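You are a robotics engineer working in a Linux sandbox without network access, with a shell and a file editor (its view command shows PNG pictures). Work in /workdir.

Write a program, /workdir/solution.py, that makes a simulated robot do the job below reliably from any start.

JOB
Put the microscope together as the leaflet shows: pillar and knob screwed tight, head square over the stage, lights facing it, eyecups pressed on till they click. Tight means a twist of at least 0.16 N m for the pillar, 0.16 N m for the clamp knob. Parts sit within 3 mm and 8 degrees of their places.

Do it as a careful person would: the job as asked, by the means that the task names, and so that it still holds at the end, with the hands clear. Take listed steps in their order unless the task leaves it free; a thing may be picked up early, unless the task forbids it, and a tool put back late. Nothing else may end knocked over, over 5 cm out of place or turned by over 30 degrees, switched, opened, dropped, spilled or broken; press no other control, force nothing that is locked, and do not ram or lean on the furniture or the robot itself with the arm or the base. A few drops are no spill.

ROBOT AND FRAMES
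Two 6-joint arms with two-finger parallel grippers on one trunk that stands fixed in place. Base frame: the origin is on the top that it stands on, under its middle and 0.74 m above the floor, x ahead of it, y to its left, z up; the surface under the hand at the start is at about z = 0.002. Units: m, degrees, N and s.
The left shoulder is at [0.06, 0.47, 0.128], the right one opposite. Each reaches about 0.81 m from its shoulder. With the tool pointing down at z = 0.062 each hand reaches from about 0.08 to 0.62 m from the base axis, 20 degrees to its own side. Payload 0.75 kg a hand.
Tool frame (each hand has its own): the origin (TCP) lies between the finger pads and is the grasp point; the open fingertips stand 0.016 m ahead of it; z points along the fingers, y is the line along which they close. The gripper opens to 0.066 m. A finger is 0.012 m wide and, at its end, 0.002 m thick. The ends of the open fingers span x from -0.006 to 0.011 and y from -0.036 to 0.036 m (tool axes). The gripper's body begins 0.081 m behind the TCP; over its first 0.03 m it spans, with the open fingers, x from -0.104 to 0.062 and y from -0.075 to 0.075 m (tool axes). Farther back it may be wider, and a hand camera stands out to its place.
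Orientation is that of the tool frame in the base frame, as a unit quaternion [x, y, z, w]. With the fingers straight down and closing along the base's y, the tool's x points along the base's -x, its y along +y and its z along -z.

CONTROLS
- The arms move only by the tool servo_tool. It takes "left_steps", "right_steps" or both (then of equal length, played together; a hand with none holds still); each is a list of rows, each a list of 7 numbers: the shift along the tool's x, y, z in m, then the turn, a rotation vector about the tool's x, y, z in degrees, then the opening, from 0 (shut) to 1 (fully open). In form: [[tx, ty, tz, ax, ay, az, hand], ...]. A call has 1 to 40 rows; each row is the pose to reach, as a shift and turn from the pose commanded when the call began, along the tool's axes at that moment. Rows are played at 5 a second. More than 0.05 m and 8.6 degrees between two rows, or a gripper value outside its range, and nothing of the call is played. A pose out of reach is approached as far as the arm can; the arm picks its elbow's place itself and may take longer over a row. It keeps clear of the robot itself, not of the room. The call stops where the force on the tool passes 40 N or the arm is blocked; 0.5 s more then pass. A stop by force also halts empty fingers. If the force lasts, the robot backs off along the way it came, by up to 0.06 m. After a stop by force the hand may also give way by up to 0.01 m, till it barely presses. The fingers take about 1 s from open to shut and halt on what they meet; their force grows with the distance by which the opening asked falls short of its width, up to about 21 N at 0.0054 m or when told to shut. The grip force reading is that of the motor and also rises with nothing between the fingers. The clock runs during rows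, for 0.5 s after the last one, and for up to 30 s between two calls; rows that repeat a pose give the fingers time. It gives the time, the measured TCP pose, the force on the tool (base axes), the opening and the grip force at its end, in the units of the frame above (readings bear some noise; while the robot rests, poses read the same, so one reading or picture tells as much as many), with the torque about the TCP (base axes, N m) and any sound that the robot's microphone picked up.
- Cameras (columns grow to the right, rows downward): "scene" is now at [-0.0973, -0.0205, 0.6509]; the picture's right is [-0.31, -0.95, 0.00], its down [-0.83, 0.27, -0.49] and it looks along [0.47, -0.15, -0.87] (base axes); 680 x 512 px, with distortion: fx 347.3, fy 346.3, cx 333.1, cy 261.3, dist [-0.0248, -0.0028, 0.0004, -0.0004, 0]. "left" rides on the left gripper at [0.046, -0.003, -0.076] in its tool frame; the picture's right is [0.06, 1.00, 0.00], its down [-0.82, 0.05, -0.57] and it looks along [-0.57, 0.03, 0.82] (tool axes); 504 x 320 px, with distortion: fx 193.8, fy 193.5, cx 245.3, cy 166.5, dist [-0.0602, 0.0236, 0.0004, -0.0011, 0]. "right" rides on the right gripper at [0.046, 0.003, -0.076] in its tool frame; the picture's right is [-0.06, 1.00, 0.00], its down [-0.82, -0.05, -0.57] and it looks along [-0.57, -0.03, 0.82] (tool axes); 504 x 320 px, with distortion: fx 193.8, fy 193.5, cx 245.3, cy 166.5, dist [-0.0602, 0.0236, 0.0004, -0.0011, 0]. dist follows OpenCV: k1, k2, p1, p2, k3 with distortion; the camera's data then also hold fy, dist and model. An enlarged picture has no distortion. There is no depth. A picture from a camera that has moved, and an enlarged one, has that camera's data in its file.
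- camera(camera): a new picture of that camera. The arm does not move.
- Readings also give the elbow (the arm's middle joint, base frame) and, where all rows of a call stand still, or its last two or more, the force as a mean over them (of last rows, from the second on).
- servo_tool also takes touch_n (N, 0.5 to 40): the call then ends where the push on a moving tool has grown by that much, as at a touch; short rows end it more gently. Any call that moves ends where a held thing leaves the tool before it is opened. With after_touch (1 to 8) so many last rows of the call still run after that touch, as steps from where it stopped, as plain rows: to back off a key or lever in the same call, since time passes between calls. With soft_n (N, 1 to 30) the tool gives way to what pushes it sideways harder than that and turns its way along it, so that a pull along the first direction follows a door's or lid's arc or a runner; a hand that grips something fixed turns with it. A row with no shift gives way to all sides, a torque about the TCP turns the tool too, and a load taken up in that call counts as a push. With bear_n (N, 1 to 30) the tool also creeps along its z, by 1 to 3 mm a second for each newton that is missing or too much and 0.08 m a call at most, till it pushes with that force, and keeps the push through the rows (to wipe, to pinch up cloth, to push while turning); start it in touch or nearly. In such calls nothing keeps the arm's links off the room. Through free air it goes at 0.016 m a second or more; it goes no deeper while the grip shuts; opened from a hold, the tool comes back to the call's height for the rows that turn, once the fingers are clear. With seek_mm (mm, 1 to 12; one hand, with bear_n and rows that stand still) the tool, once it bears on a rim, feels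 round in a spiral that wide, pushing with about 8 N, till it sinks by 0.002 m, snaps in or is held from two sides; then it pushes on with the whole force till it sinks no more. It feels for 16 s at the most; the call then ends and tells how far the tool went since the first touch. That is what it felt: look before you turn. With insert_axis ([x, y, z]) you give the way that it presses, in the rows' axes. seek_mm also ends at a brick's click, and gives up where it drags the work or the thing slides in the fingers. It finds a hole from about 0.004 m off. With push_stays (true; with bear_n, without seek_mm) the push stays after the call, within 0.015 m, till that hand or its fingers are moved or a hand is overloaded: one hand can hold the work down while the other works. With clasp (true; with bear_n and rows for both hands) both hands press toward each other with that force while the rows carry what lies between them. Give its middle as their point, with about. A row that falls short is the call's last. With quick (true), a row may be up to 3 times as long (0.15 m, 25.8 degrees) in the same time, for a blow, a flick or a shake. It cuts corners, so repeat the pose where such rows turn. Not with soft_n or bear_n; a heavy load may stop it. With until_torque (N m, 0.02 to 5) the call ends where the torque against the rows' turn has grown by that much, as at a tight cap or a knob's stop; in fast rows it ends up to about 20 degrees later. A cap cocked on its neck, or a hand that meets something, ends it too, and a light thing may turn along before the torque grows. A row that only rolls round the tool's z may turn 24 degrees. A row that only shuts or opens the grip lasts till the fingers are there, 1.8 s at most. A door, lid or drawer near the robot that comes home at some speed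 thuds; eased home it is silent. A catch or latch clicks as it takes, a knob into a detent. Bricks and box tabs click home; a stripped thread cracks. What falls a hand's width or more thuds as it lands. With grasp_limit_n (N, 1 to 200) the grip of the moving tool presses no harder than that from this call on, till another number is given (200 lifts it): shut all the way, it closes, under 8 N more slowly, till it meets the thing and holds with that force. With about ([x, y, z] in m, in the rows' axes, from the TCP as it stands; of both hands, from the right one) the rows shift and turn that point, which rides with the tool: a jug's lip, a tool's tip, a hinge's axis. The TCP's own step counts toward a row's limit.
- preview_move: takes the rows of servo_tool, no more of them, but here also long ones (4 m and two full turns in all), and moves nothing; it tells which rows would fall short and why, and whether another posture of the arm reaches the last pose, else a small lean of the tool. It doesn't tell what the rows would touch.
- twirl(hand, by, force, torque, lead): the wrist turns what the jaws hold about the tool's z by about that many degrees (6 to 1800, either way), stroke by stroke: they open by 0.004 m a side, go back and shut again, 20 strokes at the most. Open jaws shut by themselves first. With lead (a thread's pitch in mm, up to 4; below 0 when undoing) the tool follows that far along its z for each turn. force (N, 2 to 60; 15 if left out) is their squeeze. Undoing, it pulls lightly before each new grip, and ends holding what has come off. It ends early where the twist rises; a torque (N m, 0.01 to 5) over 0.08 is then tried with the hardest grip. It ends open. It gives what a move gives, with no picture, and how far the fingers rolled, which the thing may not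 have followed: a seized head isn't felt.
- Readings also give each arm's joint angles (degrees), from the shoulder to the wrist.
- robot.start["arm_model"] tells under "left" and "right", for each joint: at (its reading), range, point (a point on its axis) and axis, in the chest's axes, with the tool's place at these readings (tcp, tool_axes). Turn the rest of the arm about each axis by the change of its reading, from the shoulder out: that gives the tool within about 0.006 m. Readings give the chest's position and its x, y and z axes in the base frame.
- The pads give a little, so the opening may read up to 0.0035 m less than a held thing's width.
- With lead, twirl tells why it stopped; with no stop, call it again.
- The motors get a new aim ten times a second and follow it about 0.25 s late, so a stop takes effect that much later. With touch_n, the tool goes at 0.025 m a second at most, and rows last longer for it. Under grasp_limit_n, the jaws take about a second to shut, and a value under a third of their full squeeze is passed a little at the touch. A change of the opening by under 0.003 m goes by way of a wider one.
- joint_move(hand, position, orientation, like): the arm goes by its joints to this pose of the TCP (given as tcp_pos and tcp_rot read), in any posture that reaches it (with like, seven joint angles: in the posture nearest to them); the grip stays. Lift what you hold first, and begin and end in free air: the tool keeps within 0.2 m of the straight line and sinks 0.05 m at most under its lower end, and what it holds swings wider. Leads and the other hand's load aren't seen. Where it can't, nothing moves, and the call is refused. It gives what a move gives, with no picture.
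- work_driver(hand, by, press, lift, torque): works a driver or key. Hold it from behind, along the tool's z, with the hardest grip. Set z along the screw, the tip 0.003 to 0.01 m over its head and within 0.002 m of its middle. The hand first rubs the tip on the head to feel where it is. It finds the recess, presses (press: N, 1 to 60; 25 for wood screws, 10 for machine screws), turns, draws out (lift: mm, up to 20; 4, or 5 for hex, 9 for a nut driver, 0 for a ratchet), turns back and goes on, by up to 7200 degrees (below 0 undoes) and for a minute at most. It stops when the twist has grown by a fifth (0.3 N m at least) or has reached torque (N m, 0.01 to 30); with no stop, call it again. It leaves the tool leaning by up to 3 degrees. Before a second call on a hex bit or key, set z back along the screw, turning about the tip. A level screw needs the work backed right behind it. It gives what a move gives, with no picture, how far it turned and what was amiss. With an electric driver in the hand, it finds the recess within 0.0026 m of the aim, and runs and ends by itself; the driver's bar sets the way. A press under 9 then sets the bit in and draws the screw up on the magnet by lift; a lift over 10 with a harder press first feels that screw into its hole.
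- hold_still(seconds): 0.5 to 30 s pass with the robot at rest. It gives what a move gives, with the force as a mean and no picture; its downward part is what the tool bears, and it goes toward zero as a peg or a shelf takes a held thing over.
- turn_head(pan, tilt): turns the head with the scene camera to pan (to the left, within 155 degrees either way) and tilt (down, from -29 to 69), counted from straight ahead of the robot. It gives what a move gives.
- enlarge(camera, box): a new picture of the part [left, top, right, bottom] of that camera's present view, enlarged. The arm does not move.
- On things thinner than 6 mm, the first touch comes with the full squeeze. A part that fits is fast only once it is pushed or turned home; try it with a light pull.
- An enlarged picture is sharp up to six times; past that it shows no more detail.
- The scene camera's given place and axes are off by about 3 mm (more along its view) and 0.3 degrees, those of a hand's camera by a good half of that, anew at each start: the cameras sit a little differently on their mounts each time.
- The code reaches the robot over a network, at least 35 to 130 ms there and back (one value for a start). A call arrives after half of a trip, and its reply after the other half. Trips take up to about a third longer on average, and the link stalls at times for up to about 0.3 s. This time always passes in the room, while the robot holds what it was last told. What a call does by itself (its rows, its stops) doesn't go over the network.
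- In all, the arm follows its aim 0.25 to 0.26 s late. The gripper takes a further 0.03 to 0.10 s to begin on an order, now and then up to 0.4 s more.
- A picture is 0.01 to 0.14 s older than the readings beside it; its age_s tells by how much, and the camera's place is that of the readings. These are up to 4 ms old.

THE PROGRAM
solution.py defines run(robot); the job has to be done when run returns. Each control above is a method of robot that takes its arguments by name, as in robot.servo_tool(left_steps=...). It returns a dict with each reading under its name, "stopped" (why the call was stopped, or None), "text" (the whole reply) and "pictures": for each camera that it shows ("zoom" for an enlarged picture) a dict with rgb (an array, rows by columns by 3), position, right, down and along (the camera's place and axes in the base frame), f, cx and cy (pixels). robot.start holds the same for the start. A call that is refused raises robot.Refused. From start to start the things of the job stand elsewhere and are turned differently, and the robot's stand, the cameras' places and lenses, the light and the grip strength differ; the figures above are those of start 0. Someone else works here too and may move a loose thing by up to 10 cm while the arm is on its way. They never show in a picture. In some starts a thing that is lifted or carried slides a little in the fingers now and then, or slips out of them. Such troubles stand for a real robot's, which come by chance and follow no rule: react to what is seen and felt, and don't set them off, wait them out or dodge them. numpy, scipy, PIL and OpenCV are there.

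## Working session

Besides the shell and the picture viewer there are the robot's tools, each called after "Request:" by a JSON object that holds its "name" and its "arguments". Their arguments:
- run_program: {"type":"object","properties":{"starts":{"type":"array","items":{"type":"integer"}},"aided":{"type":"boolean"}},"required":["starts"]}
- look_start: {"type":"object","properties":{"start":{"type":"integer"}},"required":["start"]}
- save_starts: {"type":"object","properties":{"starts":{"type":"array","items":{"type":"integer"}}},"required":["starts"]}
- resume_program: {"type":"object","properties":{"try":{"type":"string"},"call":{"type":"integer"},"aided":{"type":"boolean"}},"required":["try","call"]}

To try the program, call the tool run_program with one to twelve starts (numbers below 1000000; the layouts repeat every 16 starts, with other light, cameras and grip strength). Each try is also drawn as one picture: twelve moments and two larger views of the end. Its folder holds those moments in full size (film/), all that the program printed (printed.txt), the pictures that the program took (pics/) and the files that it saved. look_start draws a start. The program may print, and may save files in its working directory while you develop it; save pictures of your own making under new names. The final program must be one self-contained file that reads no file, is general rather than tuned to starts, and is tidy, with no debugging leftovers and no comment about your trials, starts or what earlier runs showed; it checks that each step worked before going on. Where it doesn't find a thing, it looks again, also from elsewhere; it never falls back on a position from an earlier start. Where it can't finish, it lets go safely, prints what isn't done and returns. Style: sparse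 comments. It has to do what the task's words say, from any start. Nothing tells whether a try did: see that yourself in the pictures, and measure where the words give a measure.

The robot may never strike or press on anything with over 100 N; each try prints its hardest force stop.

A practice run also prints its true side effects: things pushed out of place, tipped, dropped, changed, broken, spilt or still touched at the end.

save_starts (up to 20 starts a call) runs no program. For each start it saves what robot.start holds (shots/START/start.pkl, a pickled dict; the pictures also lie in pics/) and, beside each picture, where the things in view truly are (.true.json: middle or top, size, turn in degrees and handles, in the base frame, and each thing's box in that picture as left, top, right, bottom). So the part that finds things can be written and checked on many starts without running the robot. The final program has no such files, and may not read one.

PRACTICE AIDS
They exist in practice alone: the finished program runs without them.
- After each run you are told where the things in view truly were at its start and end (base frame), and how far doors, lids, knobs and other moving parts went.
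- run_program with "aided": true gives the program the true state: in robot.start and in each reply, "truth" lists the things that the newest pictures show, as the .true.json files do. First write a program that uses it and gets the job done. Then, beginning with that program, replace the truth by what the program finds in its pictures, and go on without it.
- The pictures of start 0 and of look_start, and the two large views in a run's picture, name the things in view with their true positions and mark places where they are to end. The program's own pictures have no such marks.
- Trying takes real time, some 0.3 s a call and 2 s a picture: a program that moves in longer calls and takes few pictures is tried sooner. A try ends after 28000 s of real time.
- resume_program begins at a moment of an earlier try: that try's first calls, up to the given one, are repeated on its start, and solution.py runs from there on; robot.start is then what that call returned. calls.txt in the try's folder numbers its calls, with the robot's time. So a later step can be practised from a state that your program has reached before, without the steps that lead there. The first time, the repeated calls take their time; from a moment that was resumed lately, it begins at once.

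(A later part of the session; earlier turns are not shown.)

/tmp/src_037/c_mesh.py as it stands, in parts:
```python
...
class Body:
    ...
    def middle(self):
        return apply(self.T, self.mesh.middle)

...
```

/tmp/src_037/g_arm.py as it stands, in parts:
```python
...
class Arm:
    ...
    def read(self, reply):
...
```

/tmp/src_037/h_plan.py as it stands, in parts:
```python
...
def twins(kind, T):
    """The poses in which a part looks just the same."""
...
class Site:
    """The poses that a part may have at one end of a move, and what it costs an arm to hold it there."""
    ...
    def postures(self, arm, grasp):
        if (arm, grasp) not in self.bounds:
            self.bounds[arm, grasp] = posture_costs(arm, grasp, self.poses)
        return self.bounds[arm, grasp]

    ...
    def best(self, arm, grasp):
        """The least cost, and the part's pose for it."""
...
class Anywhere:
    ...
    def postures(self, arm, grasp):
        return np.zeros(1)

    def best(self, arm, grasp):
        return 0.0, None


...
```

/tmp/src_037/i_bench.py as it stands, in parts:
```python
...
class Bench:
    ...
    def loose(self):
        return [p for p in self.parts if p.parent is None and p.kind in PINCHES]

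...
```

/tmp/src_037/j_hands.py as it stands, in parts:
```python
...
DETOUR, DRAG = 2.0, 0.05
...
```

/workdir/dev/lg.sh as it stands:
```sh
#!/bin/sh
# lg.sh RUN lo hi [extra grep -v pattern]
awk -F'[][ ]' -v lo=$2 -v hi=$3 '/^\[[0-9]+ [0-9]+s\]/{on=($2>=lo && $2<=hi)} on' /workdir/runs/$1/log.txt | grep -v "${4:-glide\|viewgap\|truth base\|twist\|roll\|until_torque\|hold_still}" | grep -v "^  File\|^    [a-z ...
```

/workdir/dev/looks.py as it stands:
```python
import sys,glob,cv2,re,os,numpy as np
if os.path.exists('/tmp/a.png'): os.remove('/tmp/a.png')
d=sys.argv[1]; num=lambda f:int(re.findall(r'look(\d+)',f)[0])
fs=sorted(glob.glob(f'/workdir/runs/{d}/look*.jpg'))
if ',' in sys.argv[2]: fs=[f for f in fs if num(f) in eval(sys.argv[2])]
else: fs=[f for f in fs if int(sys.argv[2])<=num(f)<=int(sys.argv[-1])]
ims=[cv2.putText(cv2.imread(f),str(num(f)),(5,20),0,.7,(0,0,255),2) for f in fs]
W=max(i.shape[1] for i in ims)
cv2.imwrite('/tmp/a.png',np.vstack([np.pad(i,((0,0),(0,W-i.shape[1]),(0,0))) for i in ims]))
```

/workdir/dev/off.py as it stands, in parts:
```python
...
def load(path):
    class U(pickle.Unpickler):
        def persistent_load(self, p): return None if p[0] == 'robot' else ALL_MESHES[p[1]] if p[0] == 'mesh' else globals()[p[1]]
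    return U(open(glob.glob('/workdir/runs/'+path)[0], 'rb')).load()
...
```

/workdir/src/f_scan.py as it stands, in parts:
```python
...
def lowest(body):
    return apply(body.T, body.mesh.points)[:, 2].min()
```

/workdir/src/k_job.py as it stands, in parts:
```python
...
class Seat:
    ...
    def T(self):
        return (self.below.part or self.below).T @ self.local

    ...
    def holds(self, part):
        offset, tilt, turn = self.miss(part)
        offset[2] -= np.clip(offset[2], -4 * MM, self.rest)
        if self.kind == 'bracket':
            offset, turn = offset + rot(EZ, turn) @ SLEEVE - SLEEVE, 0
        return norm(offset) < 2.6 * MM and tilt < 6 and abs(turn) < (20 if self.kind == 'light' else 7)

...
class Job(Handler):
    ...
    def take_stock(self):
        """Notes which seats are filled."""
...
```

```bash
cd /workdir; cat src/d_parts.py; cat dev/off.py; cat /tmp/t1.py; ls runs/042_start131/*.pkl runs/042_start135/*bracket*.pkl
```

```text
# ---------------------------------------------------------------- the parts (sizes in mm)

STAGE, STUD, SOCKET, TUBE = -35.1, 61.9, 54.1, 31.0
NECK = [(0, 0, 36.8), (0, 0, 54.2), (3.9, 0, 62.3), (10, 0, 64.6)]


def socket(x, y, foot, top, colour):
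    walls = [piece([(r, z)], colour, shift(x, y, 0), (half - r,) * 2, 12)[0]
             for r, half, z in ((5.5, 9.9, foot), (5.5, 9.9, top), (0.8, 6.7, top), (0.1, 5.2, top - 1.5), (0.1, 5.2, foot))]
    return np.concatenate(walls), [colour] * 4


MESHES = {
    'base': Mesh(
        piece([(0, 0), (21.6, 0), (21.6, 17), (0, 17)], WHITE, half=(48.4, 71.4), sides=16),
        piece([(36, 17), (36, 21), (32, 21), (30.5, 19.5), (30.5, 18.5), (0, 18.5)], [WHITE] * 4 + [BLACK], shift(0, STAGE, 0)),
        piece([(20.2, 17), (20.2, 20), (4.6, 20), (4.6, 30), (0, 30)], [WHITE, WHITE, STEEL, STEEL], shift(0, STUD, 0), sides=24),
        *[socket(x, STAGE, 17, 28.4, BLACK) for x in (-SOCKET, SOCKET)]),
    'plate': Mesh(piece([(0, 0), (29.8, 0), (29.8, 8), (0, 8)], BLUE, sides=48)),
    'light': Mesh(
        block((-4.75, -4.75, 0), (4.75, 4.75, 10), STEEL),
        piece([(0, 10), (7.8, 10), (7.8, 33.9), (5, 36.8), (0, 36.8)], BLACK, sides=24),
        *[rod(a, b, 2.8, STEEL) for a, b in zip(NECK, NECK[1:])],
        piece([(0, 0), (4.4, 0), (6.9, 4.1), (6.9, 14.8), (5, 14.8), (0, 14.8)], [BLACK] * 4 + [STEEL],
              pose(rot(EY, 128), (9.2, 0, 64.8)), sides=24)),
    'pillar': Mesh(piece([(0, 0), (15, 0), (15, 95), (10, 95), (10, 138), (3.6, 138), (3.6, 148), (0, 148)], STEEL)),
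    'bracket': Mesh(
        piece([(10.2, 0), (17, 0), (17, 44.5), (10.2, 44.5), (10.2, 0)], WHITE, shift(0, STUD - STAGE, 0)),
        piece([(25.3, 13.5), (31, 13.5), (31, 30), (25.3, 30), (25.3, 13.5)], WHITE),
        block((-15.8, 28.4, 1), (15.8, 82.5, 43.4), WHITE),
        *[rod((s * 15.9, 47.3, 23.6), (s * 28.5, 47.3, 23.6), 13.8, BLACK, 24) for s in (-1, 1)]),
    'knob': Mesh(piece([(0, 0), (9.9, 0), (9.9, 12.1), (16.6, 12.1), (16.6, 21.2), (14.9, 23), (0, 23)], BLACK)),
    'head': Mesh(
        piece([(0, 0), (24.3, 0), (24.3, 10.5), (24.3, 15), (24.3, 42.3)], [BLACK, BLACK, WOOD, BLACK]),
        piece([(0, 42.3), (16, 42.3), (16, 74.6), (11, 79.7), (0, 79.7)], WHITE, half=(32, 11.5), sides=16),
        *[piece([(14.9, 79.7), (14.9, 103), (12.6, 103), (11.6, 101), (11.6, 81), (0, 81)], BLACK, shift(x, 0, 0))
          for x in (-TUBE, TUBE)]),
    'eyepiece': Mesh(piece([(0, 0), (11.35, 0), (11.35, 18.8), (14.7, 18.8), (14.7, 32.8), (12.9, 32.8), (12.9, 37.3),
                            (11.8, 39.2), (8, 39.2), (0, 39.2)], [STEEL] * 2 + [BLACK] * 6 + [BLUE])),
    'eyecup': Mesh(piece([(13.8, 0), (16.5, 0), (16.5, 5), (19, 18.8), (15.5, 18.8), (13.8, 5), (13.8, 0)],
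                         [GREY, BLACK, BLACK, GREY, GREY, GREY])),
    'rack': Mesh(
        piece([(0, 0), (3, 0), (3, 10), (0, 10)], WOOD, half=(25, 82), sides=8),
        *[socket(0, y, 10, 22, WOOD) for y in (-61, 0)], rod((0, 61, 10), (0, 61, 20), 5, WOOD)),
}
COUNT = {'base': 1, 'head': 1, 'bracket': 1, 'rack': 1, 'pillar': 1, 'plate': 1, 'eyepiece': 2, 'eyecup': 2, 'knob': 1, 'light': 2}
ROUND = ('plate', 'pillar', 'knob', 'eyepiece', 'eyecup')
FLAT = ('rack', 'plate')
SQUAT = ('knob', 'eyepiece', 'eyecup')
SLEEVE = vec(0, STUD - STAGE, 0) * MM

# The directions in a part that can point up when it rests: the usual ones, and those after a fall.
USUAL = {kind: [EZ] for kind in COUNT} | {
    'pillar': [EZ, vec(1, 0, 0)],
    'light': [vec(-0.96, 0, 0.28)] + [vec(x, s * y, z) for x, y, z in ((-0.07, 1, 0.02), (-0.7, 0.7, 0.1), (0.6, 0.8, 0)) for s in (-1, 1)]}
FALLEN = {kind: [] for kind in COUNT} | {
    'eyepiece': [vec(1, 0, 0.17), EX, -EZ], 'eyecup': [vec(1, 0, 0.13), -EZ], 'knob': [vec(0.88, 0, 0.48), EX, -EZ],
    'head': [vec(0.87, 0, 0.49), EX, EY, vec(0, 0.94, 0.35), vec(0, 0.94, -0.35), -EZ],
    'bracket': [EX, -EX] + [0.4 * level(a) + EZ for a in range(0, 360, 60)], 'plate': [vec(0.25, 0, 0.97)]}

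FINGER = [(-81, -25, 22, 5.7, 21.5), (-61, -25, 23, 5.7, 21.5), (-54, -26, 29, 5, 21), (-47, -24, 27, 4.4, 19),
          (-41, -22, 20.5, 3.8, 17), (16.3, -2.5, 7.7, 0, 2.6)]
FINGERS = [Mesh(loft(FINGER, ROBOT)), Mesh(loft([(z, x0, x1, -y1, -y0) for z, x0, x1, y0, y1 in FINGER], ROBOT))]
PALM = Mesh(block((-32, -75, -111), (32, 75, -81), ROBOT), block((30, -16, -111), (62, 16, -64), ROBOT),
            block((-104, -30, -155), (-30, 30, -88), ROBOT), block((-45, -45, -240), (45, 45, -111), ROBOT))
MAST = Mesh(piece([(50, 0), (50, 45), (38, 50), (27, 75), (27, 110), (0, 110)], ROBOT, shift(4, 0, 0)),
            rod((0, 0, 100), (-150, 0, 500), 15, ROBOT))
FOOT = Mesh(piece([(105, 0), (105, 25), (68, 25), (68, 170), (0, 170)], ROBOT))
LINK = Mesh(rod((0, 0, -50), (0, 0, 350), 60, ROBOT))


def resting(kind, up, yaw=0.0, at=(0, 0), floor=0.001):
    """The pose of a part that lies on the floor with its middle over a point."""
    mesh, R = MESHES[kind], rot(EZ, yaw) @ swing(up, EZ)
    return pose(R, np.r_[at[:2] - (R @ mesh.middle)[:2], floor - (mesh.points @ R[2]).min()])
import os; os.environ['OMP_NUM_THREADS']=os.environ['OPENBLAS_NUM_THREADS']='1'
exec(open('/workdir/dev/lib.py').read())
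class Fake:
    def __init__(s,n): s.start=pickle.load(open(f'/workdir/shots/{n}/start.pkl','rb'))
def offline(n):
    b=Job(Fake(n)); L=pickle.load(open(f'/workdir/dev/layout{n}.pkl','rb'))
    
    for k,T in L['parts']:
        p=next(p for p in b.missing if p.kind==k); p.T=T; b.missing.remove(p); b.parts.append(p)
    b.walls=L['walls']; b.spots=L['spots']; b.scene=Body(None,L['cam'])
    for arm in b.arms.values():
        T=pointing_down(arm.side,PARK[arm.side]); arm.note(T,arm.joints(T))
    def inspect(p):
        t=cKDTree(np.vstack([apply(o.T,o.mesh.skin) for o in b.parts if o.kind=='rack']))
        while lowest(p)<0 or (t.query(apply(p.T,p.mesh.skin))[0]<0.0012).sum()>6: p.T=shift(unit(b.scene.T[:3,3]-p.middle)*0.0005)@p.T
        b.inspected.append(p)
    b.inspect=inspect
    return b
ALL_MESHES = dict(MESHES, palm=PALM, f0=FINGERS[0], f1=FINGERS[1], link=LINK)
def load(path):
    class U(pickle.Unpickler):
        def persistent_load(self, p): return None if p[0] == 'robot' else ALL_MESHES[p[1]] if p[0] == 'mesh' else globals()[p[1]]
    return U(open(glob.glob('/workdir/runs/'+path)[0], 'rb')).load()
def S(x,y,z,yaw=0): return pose(rot(EZ,yaw),vec(x,y,z)*MM)
def pic(run,name):
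    d=f'/workdir/runs/{run}/pics/{name}'; j=json.load(open(d+'.json')); j['rgb']=cv2.imread(d+'.png')[...,::-1].copy()
    if 'f' not in j: j['f']=j['fx']
    return j
def names(run): return sorted(os.path.basename(f)[:-4] for f in glob.glob(f'/workdir/runs/{run}/pics/*.png'))
def chart_at(run,b,first):
    ns=names(run); k=[i for i,n in enumerate(ns) if int(n.split('_')[0])==first][0]
    return [view_of(pic(run,n),b.scene,b.scene.white) for n in ns[k:k+10]]
exec(open('/workdir/dev/off.py').read())
b=load(sys.argv[1]+'*'); b.take_stock()
op=[seats for seats in b.steps if not all(s.fast for s in seats)]
seats=[s for s in op[0] if not s.part]
b.inspect=lambda p: b.inspected.append(p)
t=time.time()
try:
    p,m,d=b.choose(seats)
    print(sys.argv[1], seats[0].kind, '->', p.kind, p.middle.round(3), 'up', p.T[2,:3].round(2), m.arm and (m.arm.side, m.grasp.lean, round(m.cost,2), m.end[:3,3].round(3), m.end[2,:3].round(2)), d, f'{time.time()-t:.0f}s')
except Trouble as e: print(sys.argv[1],'FAIL',e, f'{time.time()-t:.0f}s')
runs/042_start131/recover_1099.pkl
runs/042_start131/recover_1127.pkl
runs/042_start131/recover_1153.pkl
runs/042_start131/recover_1185.pkl
runs/042_start131/recover_1257.pkl
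runs/042_start131/recover_1295.pkl
runs/042_start131/recover_1376.pkl
runs/042_start131/recover_1404.pkl
runs/042_start131/recover_149.pkl
runs/042_start131/recover_186.pkl
runs/042_start131/recover_265.pkl
runs/042_start131/recover_326.pkl
runs/042_start131/recover_355.pkl
runs/042_start131/recover_36.pkl
runs/042_start131/recover_432.pkl
runs/042_start131/recover_66.pkl
runs/042_start131/recover_766.pkl
runs/042_start131/recover_794.pkl
runs/042_start131/recover_852.pkl
runs/042_start131/step_bracket_309.pkl
runs/042_start131/step_bracket_370.pkl
runs/042_start131/step_bracket_405.pkl
runs/042_start131/step_bracket_448.pkl
runs/042_start131/step_bracket_483.pkl
runs/042_start131/step_bracket_516.pkl
runs/042_start131/step_bracket_553.pkl
runs/042_start131/step_bracket_587.pkl
runs/042_start131/step_bracket_619.pkl
runs/042_start131/step_bracket_653.pkl
runs/042_start131/step_bracket_688.pkl
runs/042_start131/step_eyecup_1361.pkl
runs/042_start131/step_eyecup_1419.pkl
runs/042_start131/step_eyepiece_1202.pkl
runs/042_start131/step_eyepiece_1240.pkl
runs/042_start131/step_eyepiece_1311.pkl
runs/042_start131/step_eyepiece_1349.pkl
runs/042_start131/step_head_1083.pkl
runs/042_start131/step_head_1142.pkl
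runs/042_start131/step_head_1170.pkl
runs/042_start131/step_knob_1022.pkl
runs/042_start131/step_knob_1052.pkl
runs/042_start131/step_knob_721.pkl
runs/042_start131/step_knob_751.pkl
runs/042_start131/step_knob_809.pkl
runs/042_start131/step_knob_842.pkl
runs/042_start131/step_knob_868.pkl
runs/042_start131/step_knob_901.pkl
runs/042_start131/step_knob_929.pkl
runs/042_start131/step_knob_961.pkl
runs/042_start131/step_knob_993.pkl
runs/042_start131/step_light_134.pkl
runs/042_start131/step_light_202.pkl
runs/042_start131/step_light_237.pkl
runs/042_start131/step_light_99.pkl
runs/042_start131/step_pillar_249.pkl
runs/042_start131/step_pillar_297.pkl
runs/042_start131/step_plate_16.pkl
runs/042_start131/step_plate_81.pkl
runs/042_start135/step_bracket_423.pkl
runs/042_start135/step_bracket_498.pkl
runs/042_start135/step_bracket_535.pkl
runs/042_start135/step_bracket_568.pkl
runs/042_start135/step_bracket_603.pkl
runs/042_start135/step_bracket_637.pkl
runs/042_start135/step_bracket_666.pkl
runs/042_start135/step_bracket_696.pkl
runs/042_start135/step_bracket_727.pkl
runs/042_start135/step_bracket_758.pkl
runs/042_start135/step_bracket_786.pkl
```

```bash
cd /workdir; W=230 dev/lg.sh 042_start131 400 722 | grep -E "aside|RECOVER|pick " | cut -c1-100; grep -E "aside" runs/042_start131/log.txt | sed -n 1,40p | awk '{print $1,$2,$4, $(NF-8),$(NF-7),$(NF-6),$(NF-5),$(NF-4),$(NF-3),$(NF-2),$(NF-1),$NF}' | head -30; python dev/looks.py 042_start131 374,383,404
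```

```text
[405 486s] aside bracket at [  99.2 -121.5   32.5] up [-1.0, -0.04, 0.01] right lean 15 depth 10.0 o
[418 503s] pick bracket width 44.8 of 42.4 
[432 521s] RECOVER Lost('the bracket is not where it was') look:1703 < look:2385 < set_down:1893 < f
[453 557s] aside bracket at [ 135.3 -108.8   31.5] up [-0.96, -0.27, 0.05] right lean 15 depth 10.0 
[465 572s] pick bracket width 44.6 of 42.4 
[483 594s] aside bracket at [ 151.7 -124.2   33.3] up [-0.95, -0.31, 0.02] right lean 30 depth 10.0 
[494 604s] pick bracket width 44.3 of 42.4 
[516 628s] aside bracket at [ 168.3 -119.1   30.9] up [-0.97, -0.24, -0.01] right lean 15 depth 10.0
[530 642s] pick bracket width 44.7 of 42.4 
[553 668s] aside bracket at [ 150.  -126.1   33.4] up [-0.95, -0.32, 0.01] right lean 30 depth 10.0 
[565 679s] pick bracket width 44.6 of 42.4 
[587 704s] aside bracket at [ 168.3 -117.5   30.5] up [-0.98, -0.22, 0.03] right lean 15 depth 10.0 
[600 716s] pick bracket width 44.6 of 42.4 
[619 737s] aside bracket at [ 148.7 -125.5   33.5] up [-0.95, -0.32, 0.02] right lean 30 depth 10.0 
[631 747s] pick bracket width 44.5 of 42.4 
[653 770s] aside bracket at [ 169.2 -121.1   30.8] up [-0.97, -0.24, 0.04] right lean 15 depth 10.0 
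[665 782s] pick bracket width 44.6 of 42.4 
[688 809s] aside bracket at [ 152.2 -125.    33.5] up [-0.95, -0.32, 0.02] right lean 30 depth 10.0 
[703 822s] pick bracket width 44.9 of 42.4 
[52 62s] plate -80. 6. ] up [-0.09, 0.09, 0.99] cpu 6
[66 86s] Lost('the look:1703 < look:2385 < set_down:1893 < put_aside:1931 < run:2494
[164 187s] light 307.6 -440. 4.9] up [-0.61, 0.0, 0.79] cpu 11
[186 228s] Lost('the look:1703 < look:2385 < set_down:1893 < put_aside:1931 < run:2494
[280 335s] pillar end [ 120. -240. 2.] up [-0.0, 0.0, 1.0]
[341 397s] bracket [ 58.5 -120. 2. ] up [-0.0, 0.0, 1.0]
[355 419s] Lost('the look:1703 < look:2385 < set_down:1893 < put_aside:1931 < run:2494
[375 453s] bracket [ 141.5 -142.3 33. ] up [-1.0, 0.0, 0.0]
[405 486s] bracket [ 52.9 -121.5 33. ] up [-1.0, 0.0, 0.0]
[453 557s] bracket [ 207.1 -118.5 33. ] up [-1.0, 0.0, 0.0]
[483 594s] bracket end [118.5 -97.7 33. ] up [-1.0, 0.0, 0.0]
[516 628s] bracket [ 207.1 -118.5 33. ] up [-1.0, 0.0, 0.0]
[553 668s] bracket end [118.5 -97.7 33. ] up [-1.0, 0.0, 0.0]
[587 704s] bracket [ 207.1 -118.5 33. ] up [-1.0, 0.0, 0.0]
[619 737s] bracket end [118.5 -97.7 33. ] up [-1.0, 0.0, 0.0]
[653 770s] bracket [ 207.1 -118.5 33. ] up [-1.0, 0.0, 0.0]
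[688 809s] bracket end [118.5 -97.7 33. ] up [-1.0, 0.0, 0.0]
[781 901s] knob end [ 380. -400. 2.] up [-0.0, -0.0, 1.0]
[794 917s] Lost('the look:1703 < look:2385 < set_down:1893 < put_aside:1931 < run:2494
[809 925s] eyecup end [ 380. -400. 2.] up [-0.0, 0.0, 1.0]
[847 961s] knob -212.5 12.4] up [-0.06, -0.02, -1.0] none cpu 17
[847 961s] eyepiece -40.5] end [320. 80. 2.] up [0.0, 0.0, 1.0]
[868 997s] knob -212.5 12.4] up [-0.06, -0.02, -1.0] none cpu 20
[868 997s] head end [ 460. -320. 2.] up [-0.0, 0.0, 1.0]
[901 1051s] knob -212.5 12.4] up [-0.06, -0.02, -1.0] none cpu 17
[901 1051s] head end [ 360. -320. 2.] up [0.0, 0.0, 1.0]
[929 1090s] knob -212.5 12.4] up [-0.06, -0.02, -1.0] none cpu 16
[929 1090s] head end [ 460. -320. 2.] up [0.0, 0.0, 1.0]
[961 1132s] knob -212.5 12.4] up [-0.06, -0.02, -1.0] none cpu 25
[961 1132s] head end [ 360. -320. 2.] up [-0.0, 0.0, 1.0]
```

```bash
cd /workdir; cat > /tmp/t2.py <<'EOF'
exec(open('/workdir/dev/off.py').read())
b=load(sys.argv[1]+'*'); b.take_stock()
kind=sys.argv[2]
p=[p for p in b.loose() if p.kind==kind][int(sys.argv[3]) if len(sys.argv)>3 else 0]
print(p.middle.round(3), p.T[2,:3].round(2), lowest(p))
room=b.room(p); holds,last=b.holds(p,True)
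start=Site(room,p,twins(kind,p.T))
for arm,g in holds:
    if arm.side=='right':
        c=start.postures(arm,g).min()
        if c<np.inf: print(g.point,g.closing,g.lean,round(g.opening*1000),round(g.cost,2),'post',round(c,2),'best',round(start.best(arm,g)[0],2))
EOF
python /tmp/t2.py 042_start131/step_bracket_516 bracket
```

```text
[ 0.17 -0.12  0.03] [-0.97 -0.24 -0.01] -0.0015000000000000013
[ 0. 60. 22.] [0. 0. 1.] -45 58 3.0 post 2.44 best inf
[ 0. 60. 22.] [0. 0. 1.] -30 58 3.0 post 1.43 best 1.89
[ 0. 60. 22.] [0. 0. 1.] -15 58 3.0 post 0.7 best 0.7
[ 0. 60. 22.] [0. 0. 1.] 0 58 3.0 post 0.24 best 1.04
[ 0. 60. 22.] [0. 0. 1.] 15 58 3.0 post 0.07 best 0.87
[ 0. 60. 22.] [0. 0. 1.] 30 58 3.0 post 0.21 best 1.01
[ 0. 60. 22.] [0. 0. 1.] 45 58 3.0 post 0.68 best 1.48
[ 0. 60. 22.] [0. 0. 1.] 60 58 3.0 post 1.45 best 2.75
[ 0. 60. 22.] [0. 0. 1.] -45 51 3.6 post 2.44 best inf
[ 0. 60. 22.] [0. 0. 1.] -30 51 3.6 post 1.43 best 1.89
[ 0. 60. 22.] [0. 0. 1.] -15 51 3.6 post 0.7 best 0.7
[ 0. 60. 22.] [0. 0. 1.] 0 51 3.6 post 0.24 best 1.04
[ 0. 60. 22.] [0. 0. 1.] 15 51 3.6 post 0.07 best 0.87
[ 0. 60. 22.] [0. 0. 1.] 30 51 3.6 post 0.21 best 1.01
[ 0. 60. 22.] [0. 0. 1.] 45 51 3.6 post 0.68 best 1.48
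[ 0. 60. 22.] [0. 0. 1.] 60 51 3.6 post 1.45 best 2.75
[ 0. 60. 22.] [-0. -0. -1.] -45 58 3.0 post 0.79 best 1.59
[ 0. 60. 22.] [-0. -0. -1.] -30 58 3.0 post 0.24 best 1.04
[ 0. 60. 22.] [-0. -0. -1.] -15 58 3.0 post 0.02 best 0.62
[ 0. 60. 22.] [-0. -0. -1.] 0 58 3.0 post 0.13 best 0.33
[ 0. 60. 22.] [-0. -0. -1.] 15 58 3.0 post 0.54 best 0.54
[ 0. 60. 22.] [-0. -0. -1.] 30 58 3.0 post 1.24 best inf
[ 0. 60. 22.] [-0. -0. -1.] 45 58 3.0 post 2.22 best inf
[ 0. 60. 22.] [-0. -0. -1.] -45 51 3.6 post 0.79 best 1.59
[ 0. 60. 22.] [-0. -0. -1.] -30 51 3.6 post 0.24 best 1.04
[ 0. 60. 22.] [-0. -0. -1.] -15 51 3.6 post 0.02 best 0.62
[ 0. 60. 22.] [-0. -0. -1.] 0 51 3.6 post 0.13 best 0.33
[ 0. 60. 22.] [-0. -0. -1.] 15 51 3.6 post 0.54 best 0.54
[ 0. 60. 22.] [-0. -0. -1.] 30 51 3.6 post 1.24 best inf
[ 0. 60. 22.] [-0. -0. -1.] 45 51 3.6 post 2.22 best inf
```

View /tmp/a.png

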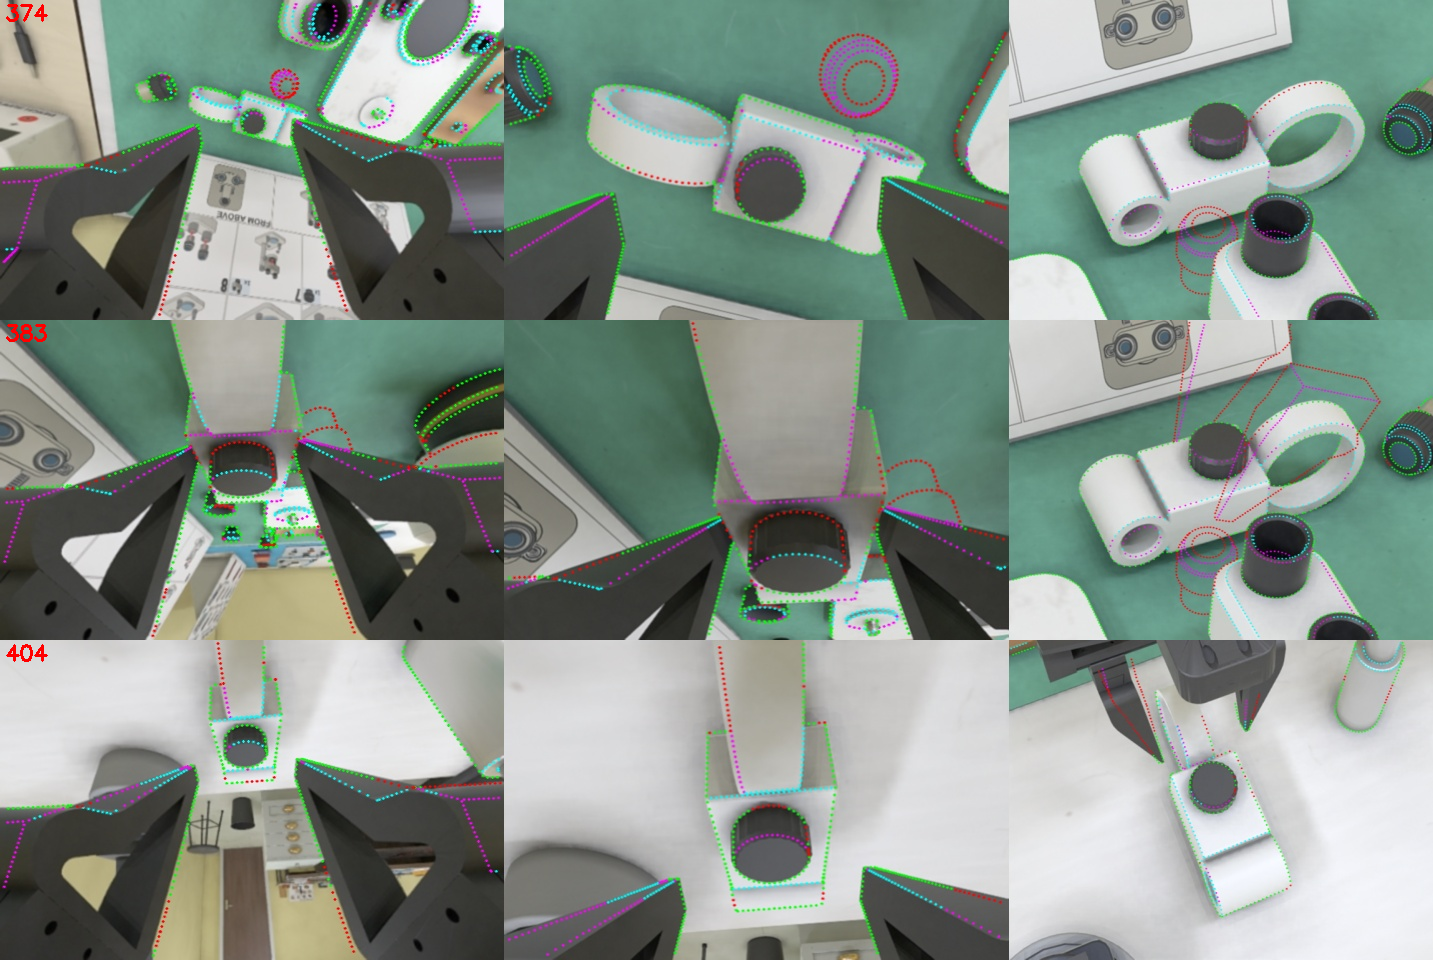

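```bash
cd /workdir; cat > /tmp/case.sh <<'EOF'
#!/bin/sh
# case.sh start kind
awk -v k="$2" '$0 ~ "INJECT drop " k {on=1} on {print} on && $0 ~ "VERDICT " k {exit}' /workdir/runs/${R:-042}_start$1/log.txt | grep -E "INJECT|RECOVER|aside|truth $2|pick |search|review missing \['|VERDICT|DRAG|find_lie|MISJ|stopped|plan .* cost [0-9]" | sed -E 's/q \[[^]]*\]//; s/-> \[[^]]*\]//; s/ +/ /g' | cut -c1-${W:-190}
EOF
chmod +x /tmp/case.sh; for s in 128 131 136 137 139; do echo "== $s"; /tmp/case.sh $s head; done
```

```text
== 128
[614 676s] INJECT drop head [ 226.4 -265.8 136.3] lowest 83
[616 679s] RECOVER Trouble('injected drop') 
[632 691s] aside head at [ 265.2 -557.8 280.5] up [0.26, 0.0, 0.97] right lean -15.0 depth 6.5 open 66 end [ 280. -460. 2.] up [0.0, 0.0, 1.0] 
[646 706s] RECOVER Lost('the head is not where it was') look:1703 < look:2385 < set_down:1893 < put_aside:1931 < run:2494
[666 728s] truth head est-true [-0.8 -5.6 -1.9] true [0.149, -0.319, 0.028] yaw 135.0 (est -45.5) tilt 90 (est 90.0) [0.0, 0.055]
[666 728s] aside head at [ 148.2 -324.6 26.1] up [0.0, 1.0, -0.0] right lean 105 depth 8.0 open 65 end [ 351.5 -440.1 29.6] up [-0.0, -1.0, -0.0] 
[678 739s] pick head width 49.6 of 48.6 
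[689 744s] truth head est-true [-2. -5.4 -1.2] true [0.302, -0.434, 0.041] yaw 90.0 (est 89.5) tilt 91 (est 90.2) [0.013, 0.07]
[699 753s] truth head est-true [-1.9 -5.3 -2.2] true [0.301, -0.434, 0.03] yaw 90.0 (est 89.9) tilt 90 (est 89.6) [0.002, 0.057]
[699 753s] aside head at [ 299.1 -439.3 27.8] up [-0.0, -1.0, 0.01] right lean 105 depth 8.0 open 65 end [ 300.1 -388.5 29.2] up [0.0, 1.0, 0.01] cpu 3
[710 765s] pick head width 48.9 of 48.6 
[717 770s] truth head est-true [-0.8 -6. -1.9] true [0.301, -0.434, 0.051] yaw 180.0 (est -0.2) tilt 92 (est 90.8) [0.021, 0.082]
[727 780s] truth head est-true [-0.7 -6.7 -3.2] true [0.3, -0.435, 0.03] yaw 180.0 (est -0.4) tilt 90 (est 91.1) [0.002, 0.057]
[727 780s] aside head at [ 299.3 -441.7 26.8] up [0.01, 1.0, -0.02] right lean 45 depth 8.0 open 46 end [ 280. -460. 2.] up [-0.0, 0.0, 1.0] 
[733 787s] RECOVER Lost('the head is not where it was') look:1703 < look:2385 < approach:1806 < pick:1817 < fill:2237 < run:2498
[754 815s] truth head est-true [-0.3 -7. -3.3] true [0.3, -0.435, 0.03] yaw 180.0 (est -0.3) tilt 90 (est 91.2) [0.002, 0.057]
[754 815s] aside head at [ 299.7 -442. 26.7] up [0.01, 1.0, -0.02] right lean 45 depth 8.0 open 46 end [ 320. -460. 2.] up [-0.0, 0.0, 1.0] 
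[765 829s] pick head width 30.0 of 29.8 
[788 860s] RECOVER Lost('the head is not where it was') look:1703 < look:2385 < set_down:1893 < fill:2242 < run:2498
[803 867s] VERDICT head:FAILED/3/188s
== 131
[1097 1338s] INJECT drop head [ 361.5 -197.9 176.9] lowest 125
[1099 1341s] RECOVER Trouble('injected drop') 
[1114 1351s] review missing ['knob'] cpu 4
[1114 1351s] aside head at [ 268.6 -558. 280.4] up [0.03, 0.02, 1.0] right lean 0.0 depth 6.5 open 66 end [ 300. -360. 2.] up [0.0, 0.0, 1.0] 
[1127 1371s] RECOVER Lost('the head is not where it was') look:1703 < look:2385 < set_down:1893 < put_aside:1931 < run:2494
[1147 1400s] truth head est-true [ 3.1 3.3 -2.3] true [0.456, -0.244, 0.044] yaw 56.0 (est 55.8) tilt 95 (est 96.7) [-0.004, 0.092]
[1147 1400s] aside head at [ 459.1 -240.7 41.7] up [0.36, 0.92, -0.12] right lean 60 depth 8.0 open 46 end [ 460. -320. 2.] up [0.0, 0.0, 1.0] 
[1153 1408s] RECOVER Lost('the head is not where it was') look:1703 < look:2385 < approach:1806 < pick:1817 < fill:2237 < run:2498
[1175 1440s] truth head est-true [ 3.3 3.1 -2.6] true [0.456, -0.244, 0.044] yaw 56.0 (est 55.7) tilt 95 (est 96.7) [-0.004, 0.092]
[1175 1440s] aside head at [ 459.3 -240.9 41.4] up [0.36, 0.92, -0.12] right lean 60 depth 8.0 open 46 end [ 460. -320. 2.] up [0.0, 0.0, 1.0] 
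[1185 1451s] RECOVER Lost('the head is not where it was') look:1703 < look:2385 < approach:1806 < pick:1817 < fill:2237 < run:2498
[1202 1465s] VERDICT head:FAILED/3/124s
== 136
[790 929s] INJECT drop head [ 382.8 -208.7 158.4] lowest 106
[792 932s] RECOVER Trouble('injected drop') 
[809 943s] aside head at [ 268.5 -562.7 283.1] up [-0.02, -0.02, 1.0] right lean 0.0 depth 6.5 open 66 end [ 300. -440. 2.] up [-0.0, 0.0, 1.0] 
[841 994s] RECOVER Lost('the head is not where it was') look:1703 < look:2385 < set_down:1893 < put_aside:1931 < run:2494
[864 1020s] truth head est-true [ 3.2 2.1 -1.2] true [0.447, -0.356, 0.03] yaw -19.0 (est -18.6) tilt 90 (est 90.4) [0.002, 0.057]
[864 1020s] aside head at [ 450.2 -353.9 28.8] up [-0.01, 1.0, -0.01] right lean 60 depth 8.0 open 46 end [ 100. -120. 2.] up [-0.0, 0.0, 1.0] 
[876 1033s] pick head width 29.7 of 29.8 
[897 1060s] RECOVER Lost('the head is not where it was') look:1703 < look:2385 < set_down:1893 < fill:2242 < run:2498
[919 1090s] truth head est-true [ 3.5 2.9 -0.8] true [0.077, -0.135, 0.028] yaw -78.0 (est 102.0) tilt 90 (est 91.2) [0.0, 0.055]
[919 1090s] aside head at [ 80.5 -132.1 27.2] up [0.0, 1.0, -0.02] right lean -60 depth 8.0 open 46 end [ 420. -320. 2.] up [0.0, 0.0, 1.0] 
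[931 1103s] pick head width 29.5 of 29.8 
[951 1130s] RECOVER Lost('the head is not where it was') look:1703 < look:2385 < set_down:1893 < fill:2242 < run:2498
[968 1142s] VERDICT head:FAILED/3/210s
== 137
[646 741s] INJECT drop head [ 204.9 -300.6 113.1] lowest 60
[648 744s] RECOVER Trouble('injected drop') 
[666 759s] aside head at [ 264.9 -557.5 275.1] up [-0.26, 0.0, 0.97] right lean -15.0 depth 6.5 open 66 end [ 100. -140. 2.] up [-0.0, 0.0, 1.0] 
[680 780s] RECOVER Lost('the head is not where it was') look:1703 < look:2385 < set_down:1893 < put_aside:1931 < run:2494
[703 810s] truth head est-true [-4.1 1.6 -1.7] true [0.165, -0.327, 0.028] yaw -35.0 (est -35.4) tilt 90 (est 90.4) [0.0, 0.055]
[703 810s] aside head at [ 160.9 -325.4 26.3] up [0.01, 1.0, -0.01] right lean 105 depth 8.0 open 65 end [ 144.7 -114.5 30.2] up [-0.01, -1.0, -0.01] 
[715 824s] pick head width 49.4 of 48.6 
[727 830s] truth head est-true [-4.1 1.6 -1.4] true [0.105, -0.141, 0.042] yaw -60.0 (est 119.8) tilt 92 (est 90.5) [0.012, 0.071]
[737 839s] truth head est-true [-4.3 1.8 -1.7] true [0.105, -0.142, 0.028] yaw -60.0 (est 120.0) tilt 90 (est 90.0) [0.0, 0.055]
[737 839s] aside head at [ 100.7 -140.2 26.3] up [0.01, -1.0, -0.0] right lean 45 depth 8.0 open 46 end [ 100. -180. 2.] up [-0.0, 0.0, 1.0] 
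[749 854s] pick head width 29.8 of 29.8 
[771 883s] RECOVER Lost('the head is not where it was') look:1703 < look:2385 < set_down:1893 < fill:2242 < run:2498
[793 914s] truth head est-true [-3.1 1.3 -1.6] true [0.101, -0.166, 0.028] yaw -21.0 (est 158.9) tilt 90 (est 90.8) [0.0, 0.055]
[793 914s] aside head at [ 97.9 -164.7 26.4] up [0.0, 1.0, -0.01] right lean -60 depth 8.0 open 46 end [ 460. -460. 2.] up [0.0, 0.0, 1.0] 
[806 927s] pick head width 29.8 of 29.8 
[808 931s] > servo_tool {} F [-1.0, 0.5, 0.4] T w 0.0 | stopped in row 9 (right hand): the held thing left the tool; the commanded pose is now the measured one
[808 931s] RECOVER Trouble('the right arm was stopped: stopped in row 9 (right hand): the held thing left the tool; the commanded pose is now the measured one') follow:998 < carry:1482 < hov
[826 943s] VERDICT head:FAILED/3/198s
== 139
[725 920s] INJECT drop head [ 215.3 -330.2 134.9] lowest 83
[727 924s] RECOVER Trouble('injected drop') 
[744 934s] aside head at [ 271. -557.4 277.6] up [-0.01, -0.01, 1.0] right lean 0.0 depth 6.5 open 66 end [ 120. -120. 2.] up [-0.0, 0.0, 1.0] 
[774 1002s] RECOVER Lost('the head is not where it was') look:1703 < look:2385 < set_down:1893 < put_aside:1931 < run:2494
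[792 1016s] VERDICT head:FAILED/3/92s
```

```bash
cd /workdir; W=200 dev/lg.sh 042_start136 874 898 xxx | cut -c1-200; ls runs/042_start136/look08[6-9]*; ls runs/042_start137/look07[4-7]* runs/042_start128/look07[2-9]*
```

```text
[874 1030s]       glide [-1.   0.7  0.5] [-0.2  0.2  0.4] -> [ 1.  -0.5  0.8] [ 0.2 -0.4 -0. ] F [-3.4  0.4 -1.3]
[875 1031s]       glide [ 1.8  1.8 -3.6] [ 0.2 -0.4 -0. ] -> [-0.6  0.5 -0.9] [-0.   0.3 -0.4] F [ 1.7 -0.3  2.4]
[876 1033s] pick head width 29.7 of 29.8 
[877 1034s]       glide [ 0.  0. 30.] [0. 0. 0.] -> [ 2.5 -0.4  4.8] [ 0.1 -0.6 -0.2] F [ 0.2  0.3 -6.8]
[881 1042s]       glide [ 1.   0.2 -3.1] [-0.  -0.4  0.1] -> [0.8 0.3 1. ] [ 0.3 -0.1  0.1] F [-1.  -2.3 -4. ]
[884 1042s]   find_slip head True [55.8 -0.5 45. ] [ 0.2 43.7  0.2]
[885 1046s]     > servo_tool {'bear_n': 2} F [-0.8, -1.31, -3.04] Tq [-0.11, -0.11, 0.0] w 0.0284 | 
[886 1048s]     > servo_tool {'bear_n': 2} F [0.19, -0.16, -2.6] Tq [-0.13, -0.13, 0.02] w 0.0284 | 
[887 1050s]     > servo_tool {'bear_n': 2} F [0.52, 0.84, -2.56] Tq [-0.13, -0.12, 0.03] w 0.0284 | 
[888 1051s]     > servo_tool {'bear_n': 2} F [0.73, 0.86, -2.32] Tq [-0.12, -0.15, -0.01] w 0.0284 | 
[889 1053s]     > servo_tool {'bear_n': 2} F [0.6, 0.66, -2.72] Tq [-0.13, -0.12, -0.01] w 0.0284 | 
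[890 1054s]     > servo_tool {'bear_n': 2} F [0.68, 0.84, -2.73] Tq [-0.1, -0.13, -0.02] w 0.0284 | 
[891 1056s]     > servo_tool {'bear_n': 2} F [1.37, 0.85, 0.1] Tq [-0.07, -0.21, -0.01] w 0.0284 | 
[894 1060s]       glide [30.1 17.1 20.1] [0. 0. 0.] -> [ 2.6 -0.2 -1.6] [-0.1 -0.3 -0.3] F [-3.7 -6.1 -0.4]
[897 1060s] RECOVER Lost('the head is not where it was') look:1703 < look:2385 < set_down:1893 < fill:2242 < run:2498
[898 1062s]     > hold_still {'seconds': 0.5} F [-3.25, -5.2, -0.03] Tq [0.08, -0.05, 0.0] w 0.045 | 
runs/042_start136/look0863.jpg
runs/042_start136/look0869.jpg
runs/042_start136/look0872.jpg
runs/042_start136/look0884x.jpg
runs/042_start136/look0897x.jpg
runs/042_start128/look0726.jpg
runs/042_start128/look0733x.jpg
runs/042_start128/look0753.jpg
runs/042_start128/look0759.jpg
runs/042_start128/look0762.jpg
runs/042_start128/look0772.jpg
runs/042_start128/look0776x.jpg
runs/042_start128/look0788x.jpg
runs/042_start137/look0742.jpg
runs/042_start137/look0745.jpg
runs/042_start137/look0756x.jpg
runs/042_start137/look0771x.jpg
```

```bash
cd /workdir; python - <<'EOF'
import cv2, numpy as np
fs=['042_start136/look0872.jpg','042_start136/look0884x.jpg','042_start137/look0756x.jpg','042_start128/look0733x.jpg']
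ims=[cv2.imread('/workdir/runs/'+f) for f in fs]
w=max(i.shape[1] for i in ims)
cv2.imwrite('/tmp/a.png',np.vstack([np.pad(i,((0,0),(0,w-i.shape[1]),(0,0))) for i in ims]))
EOF
```

```text
(no output)
```

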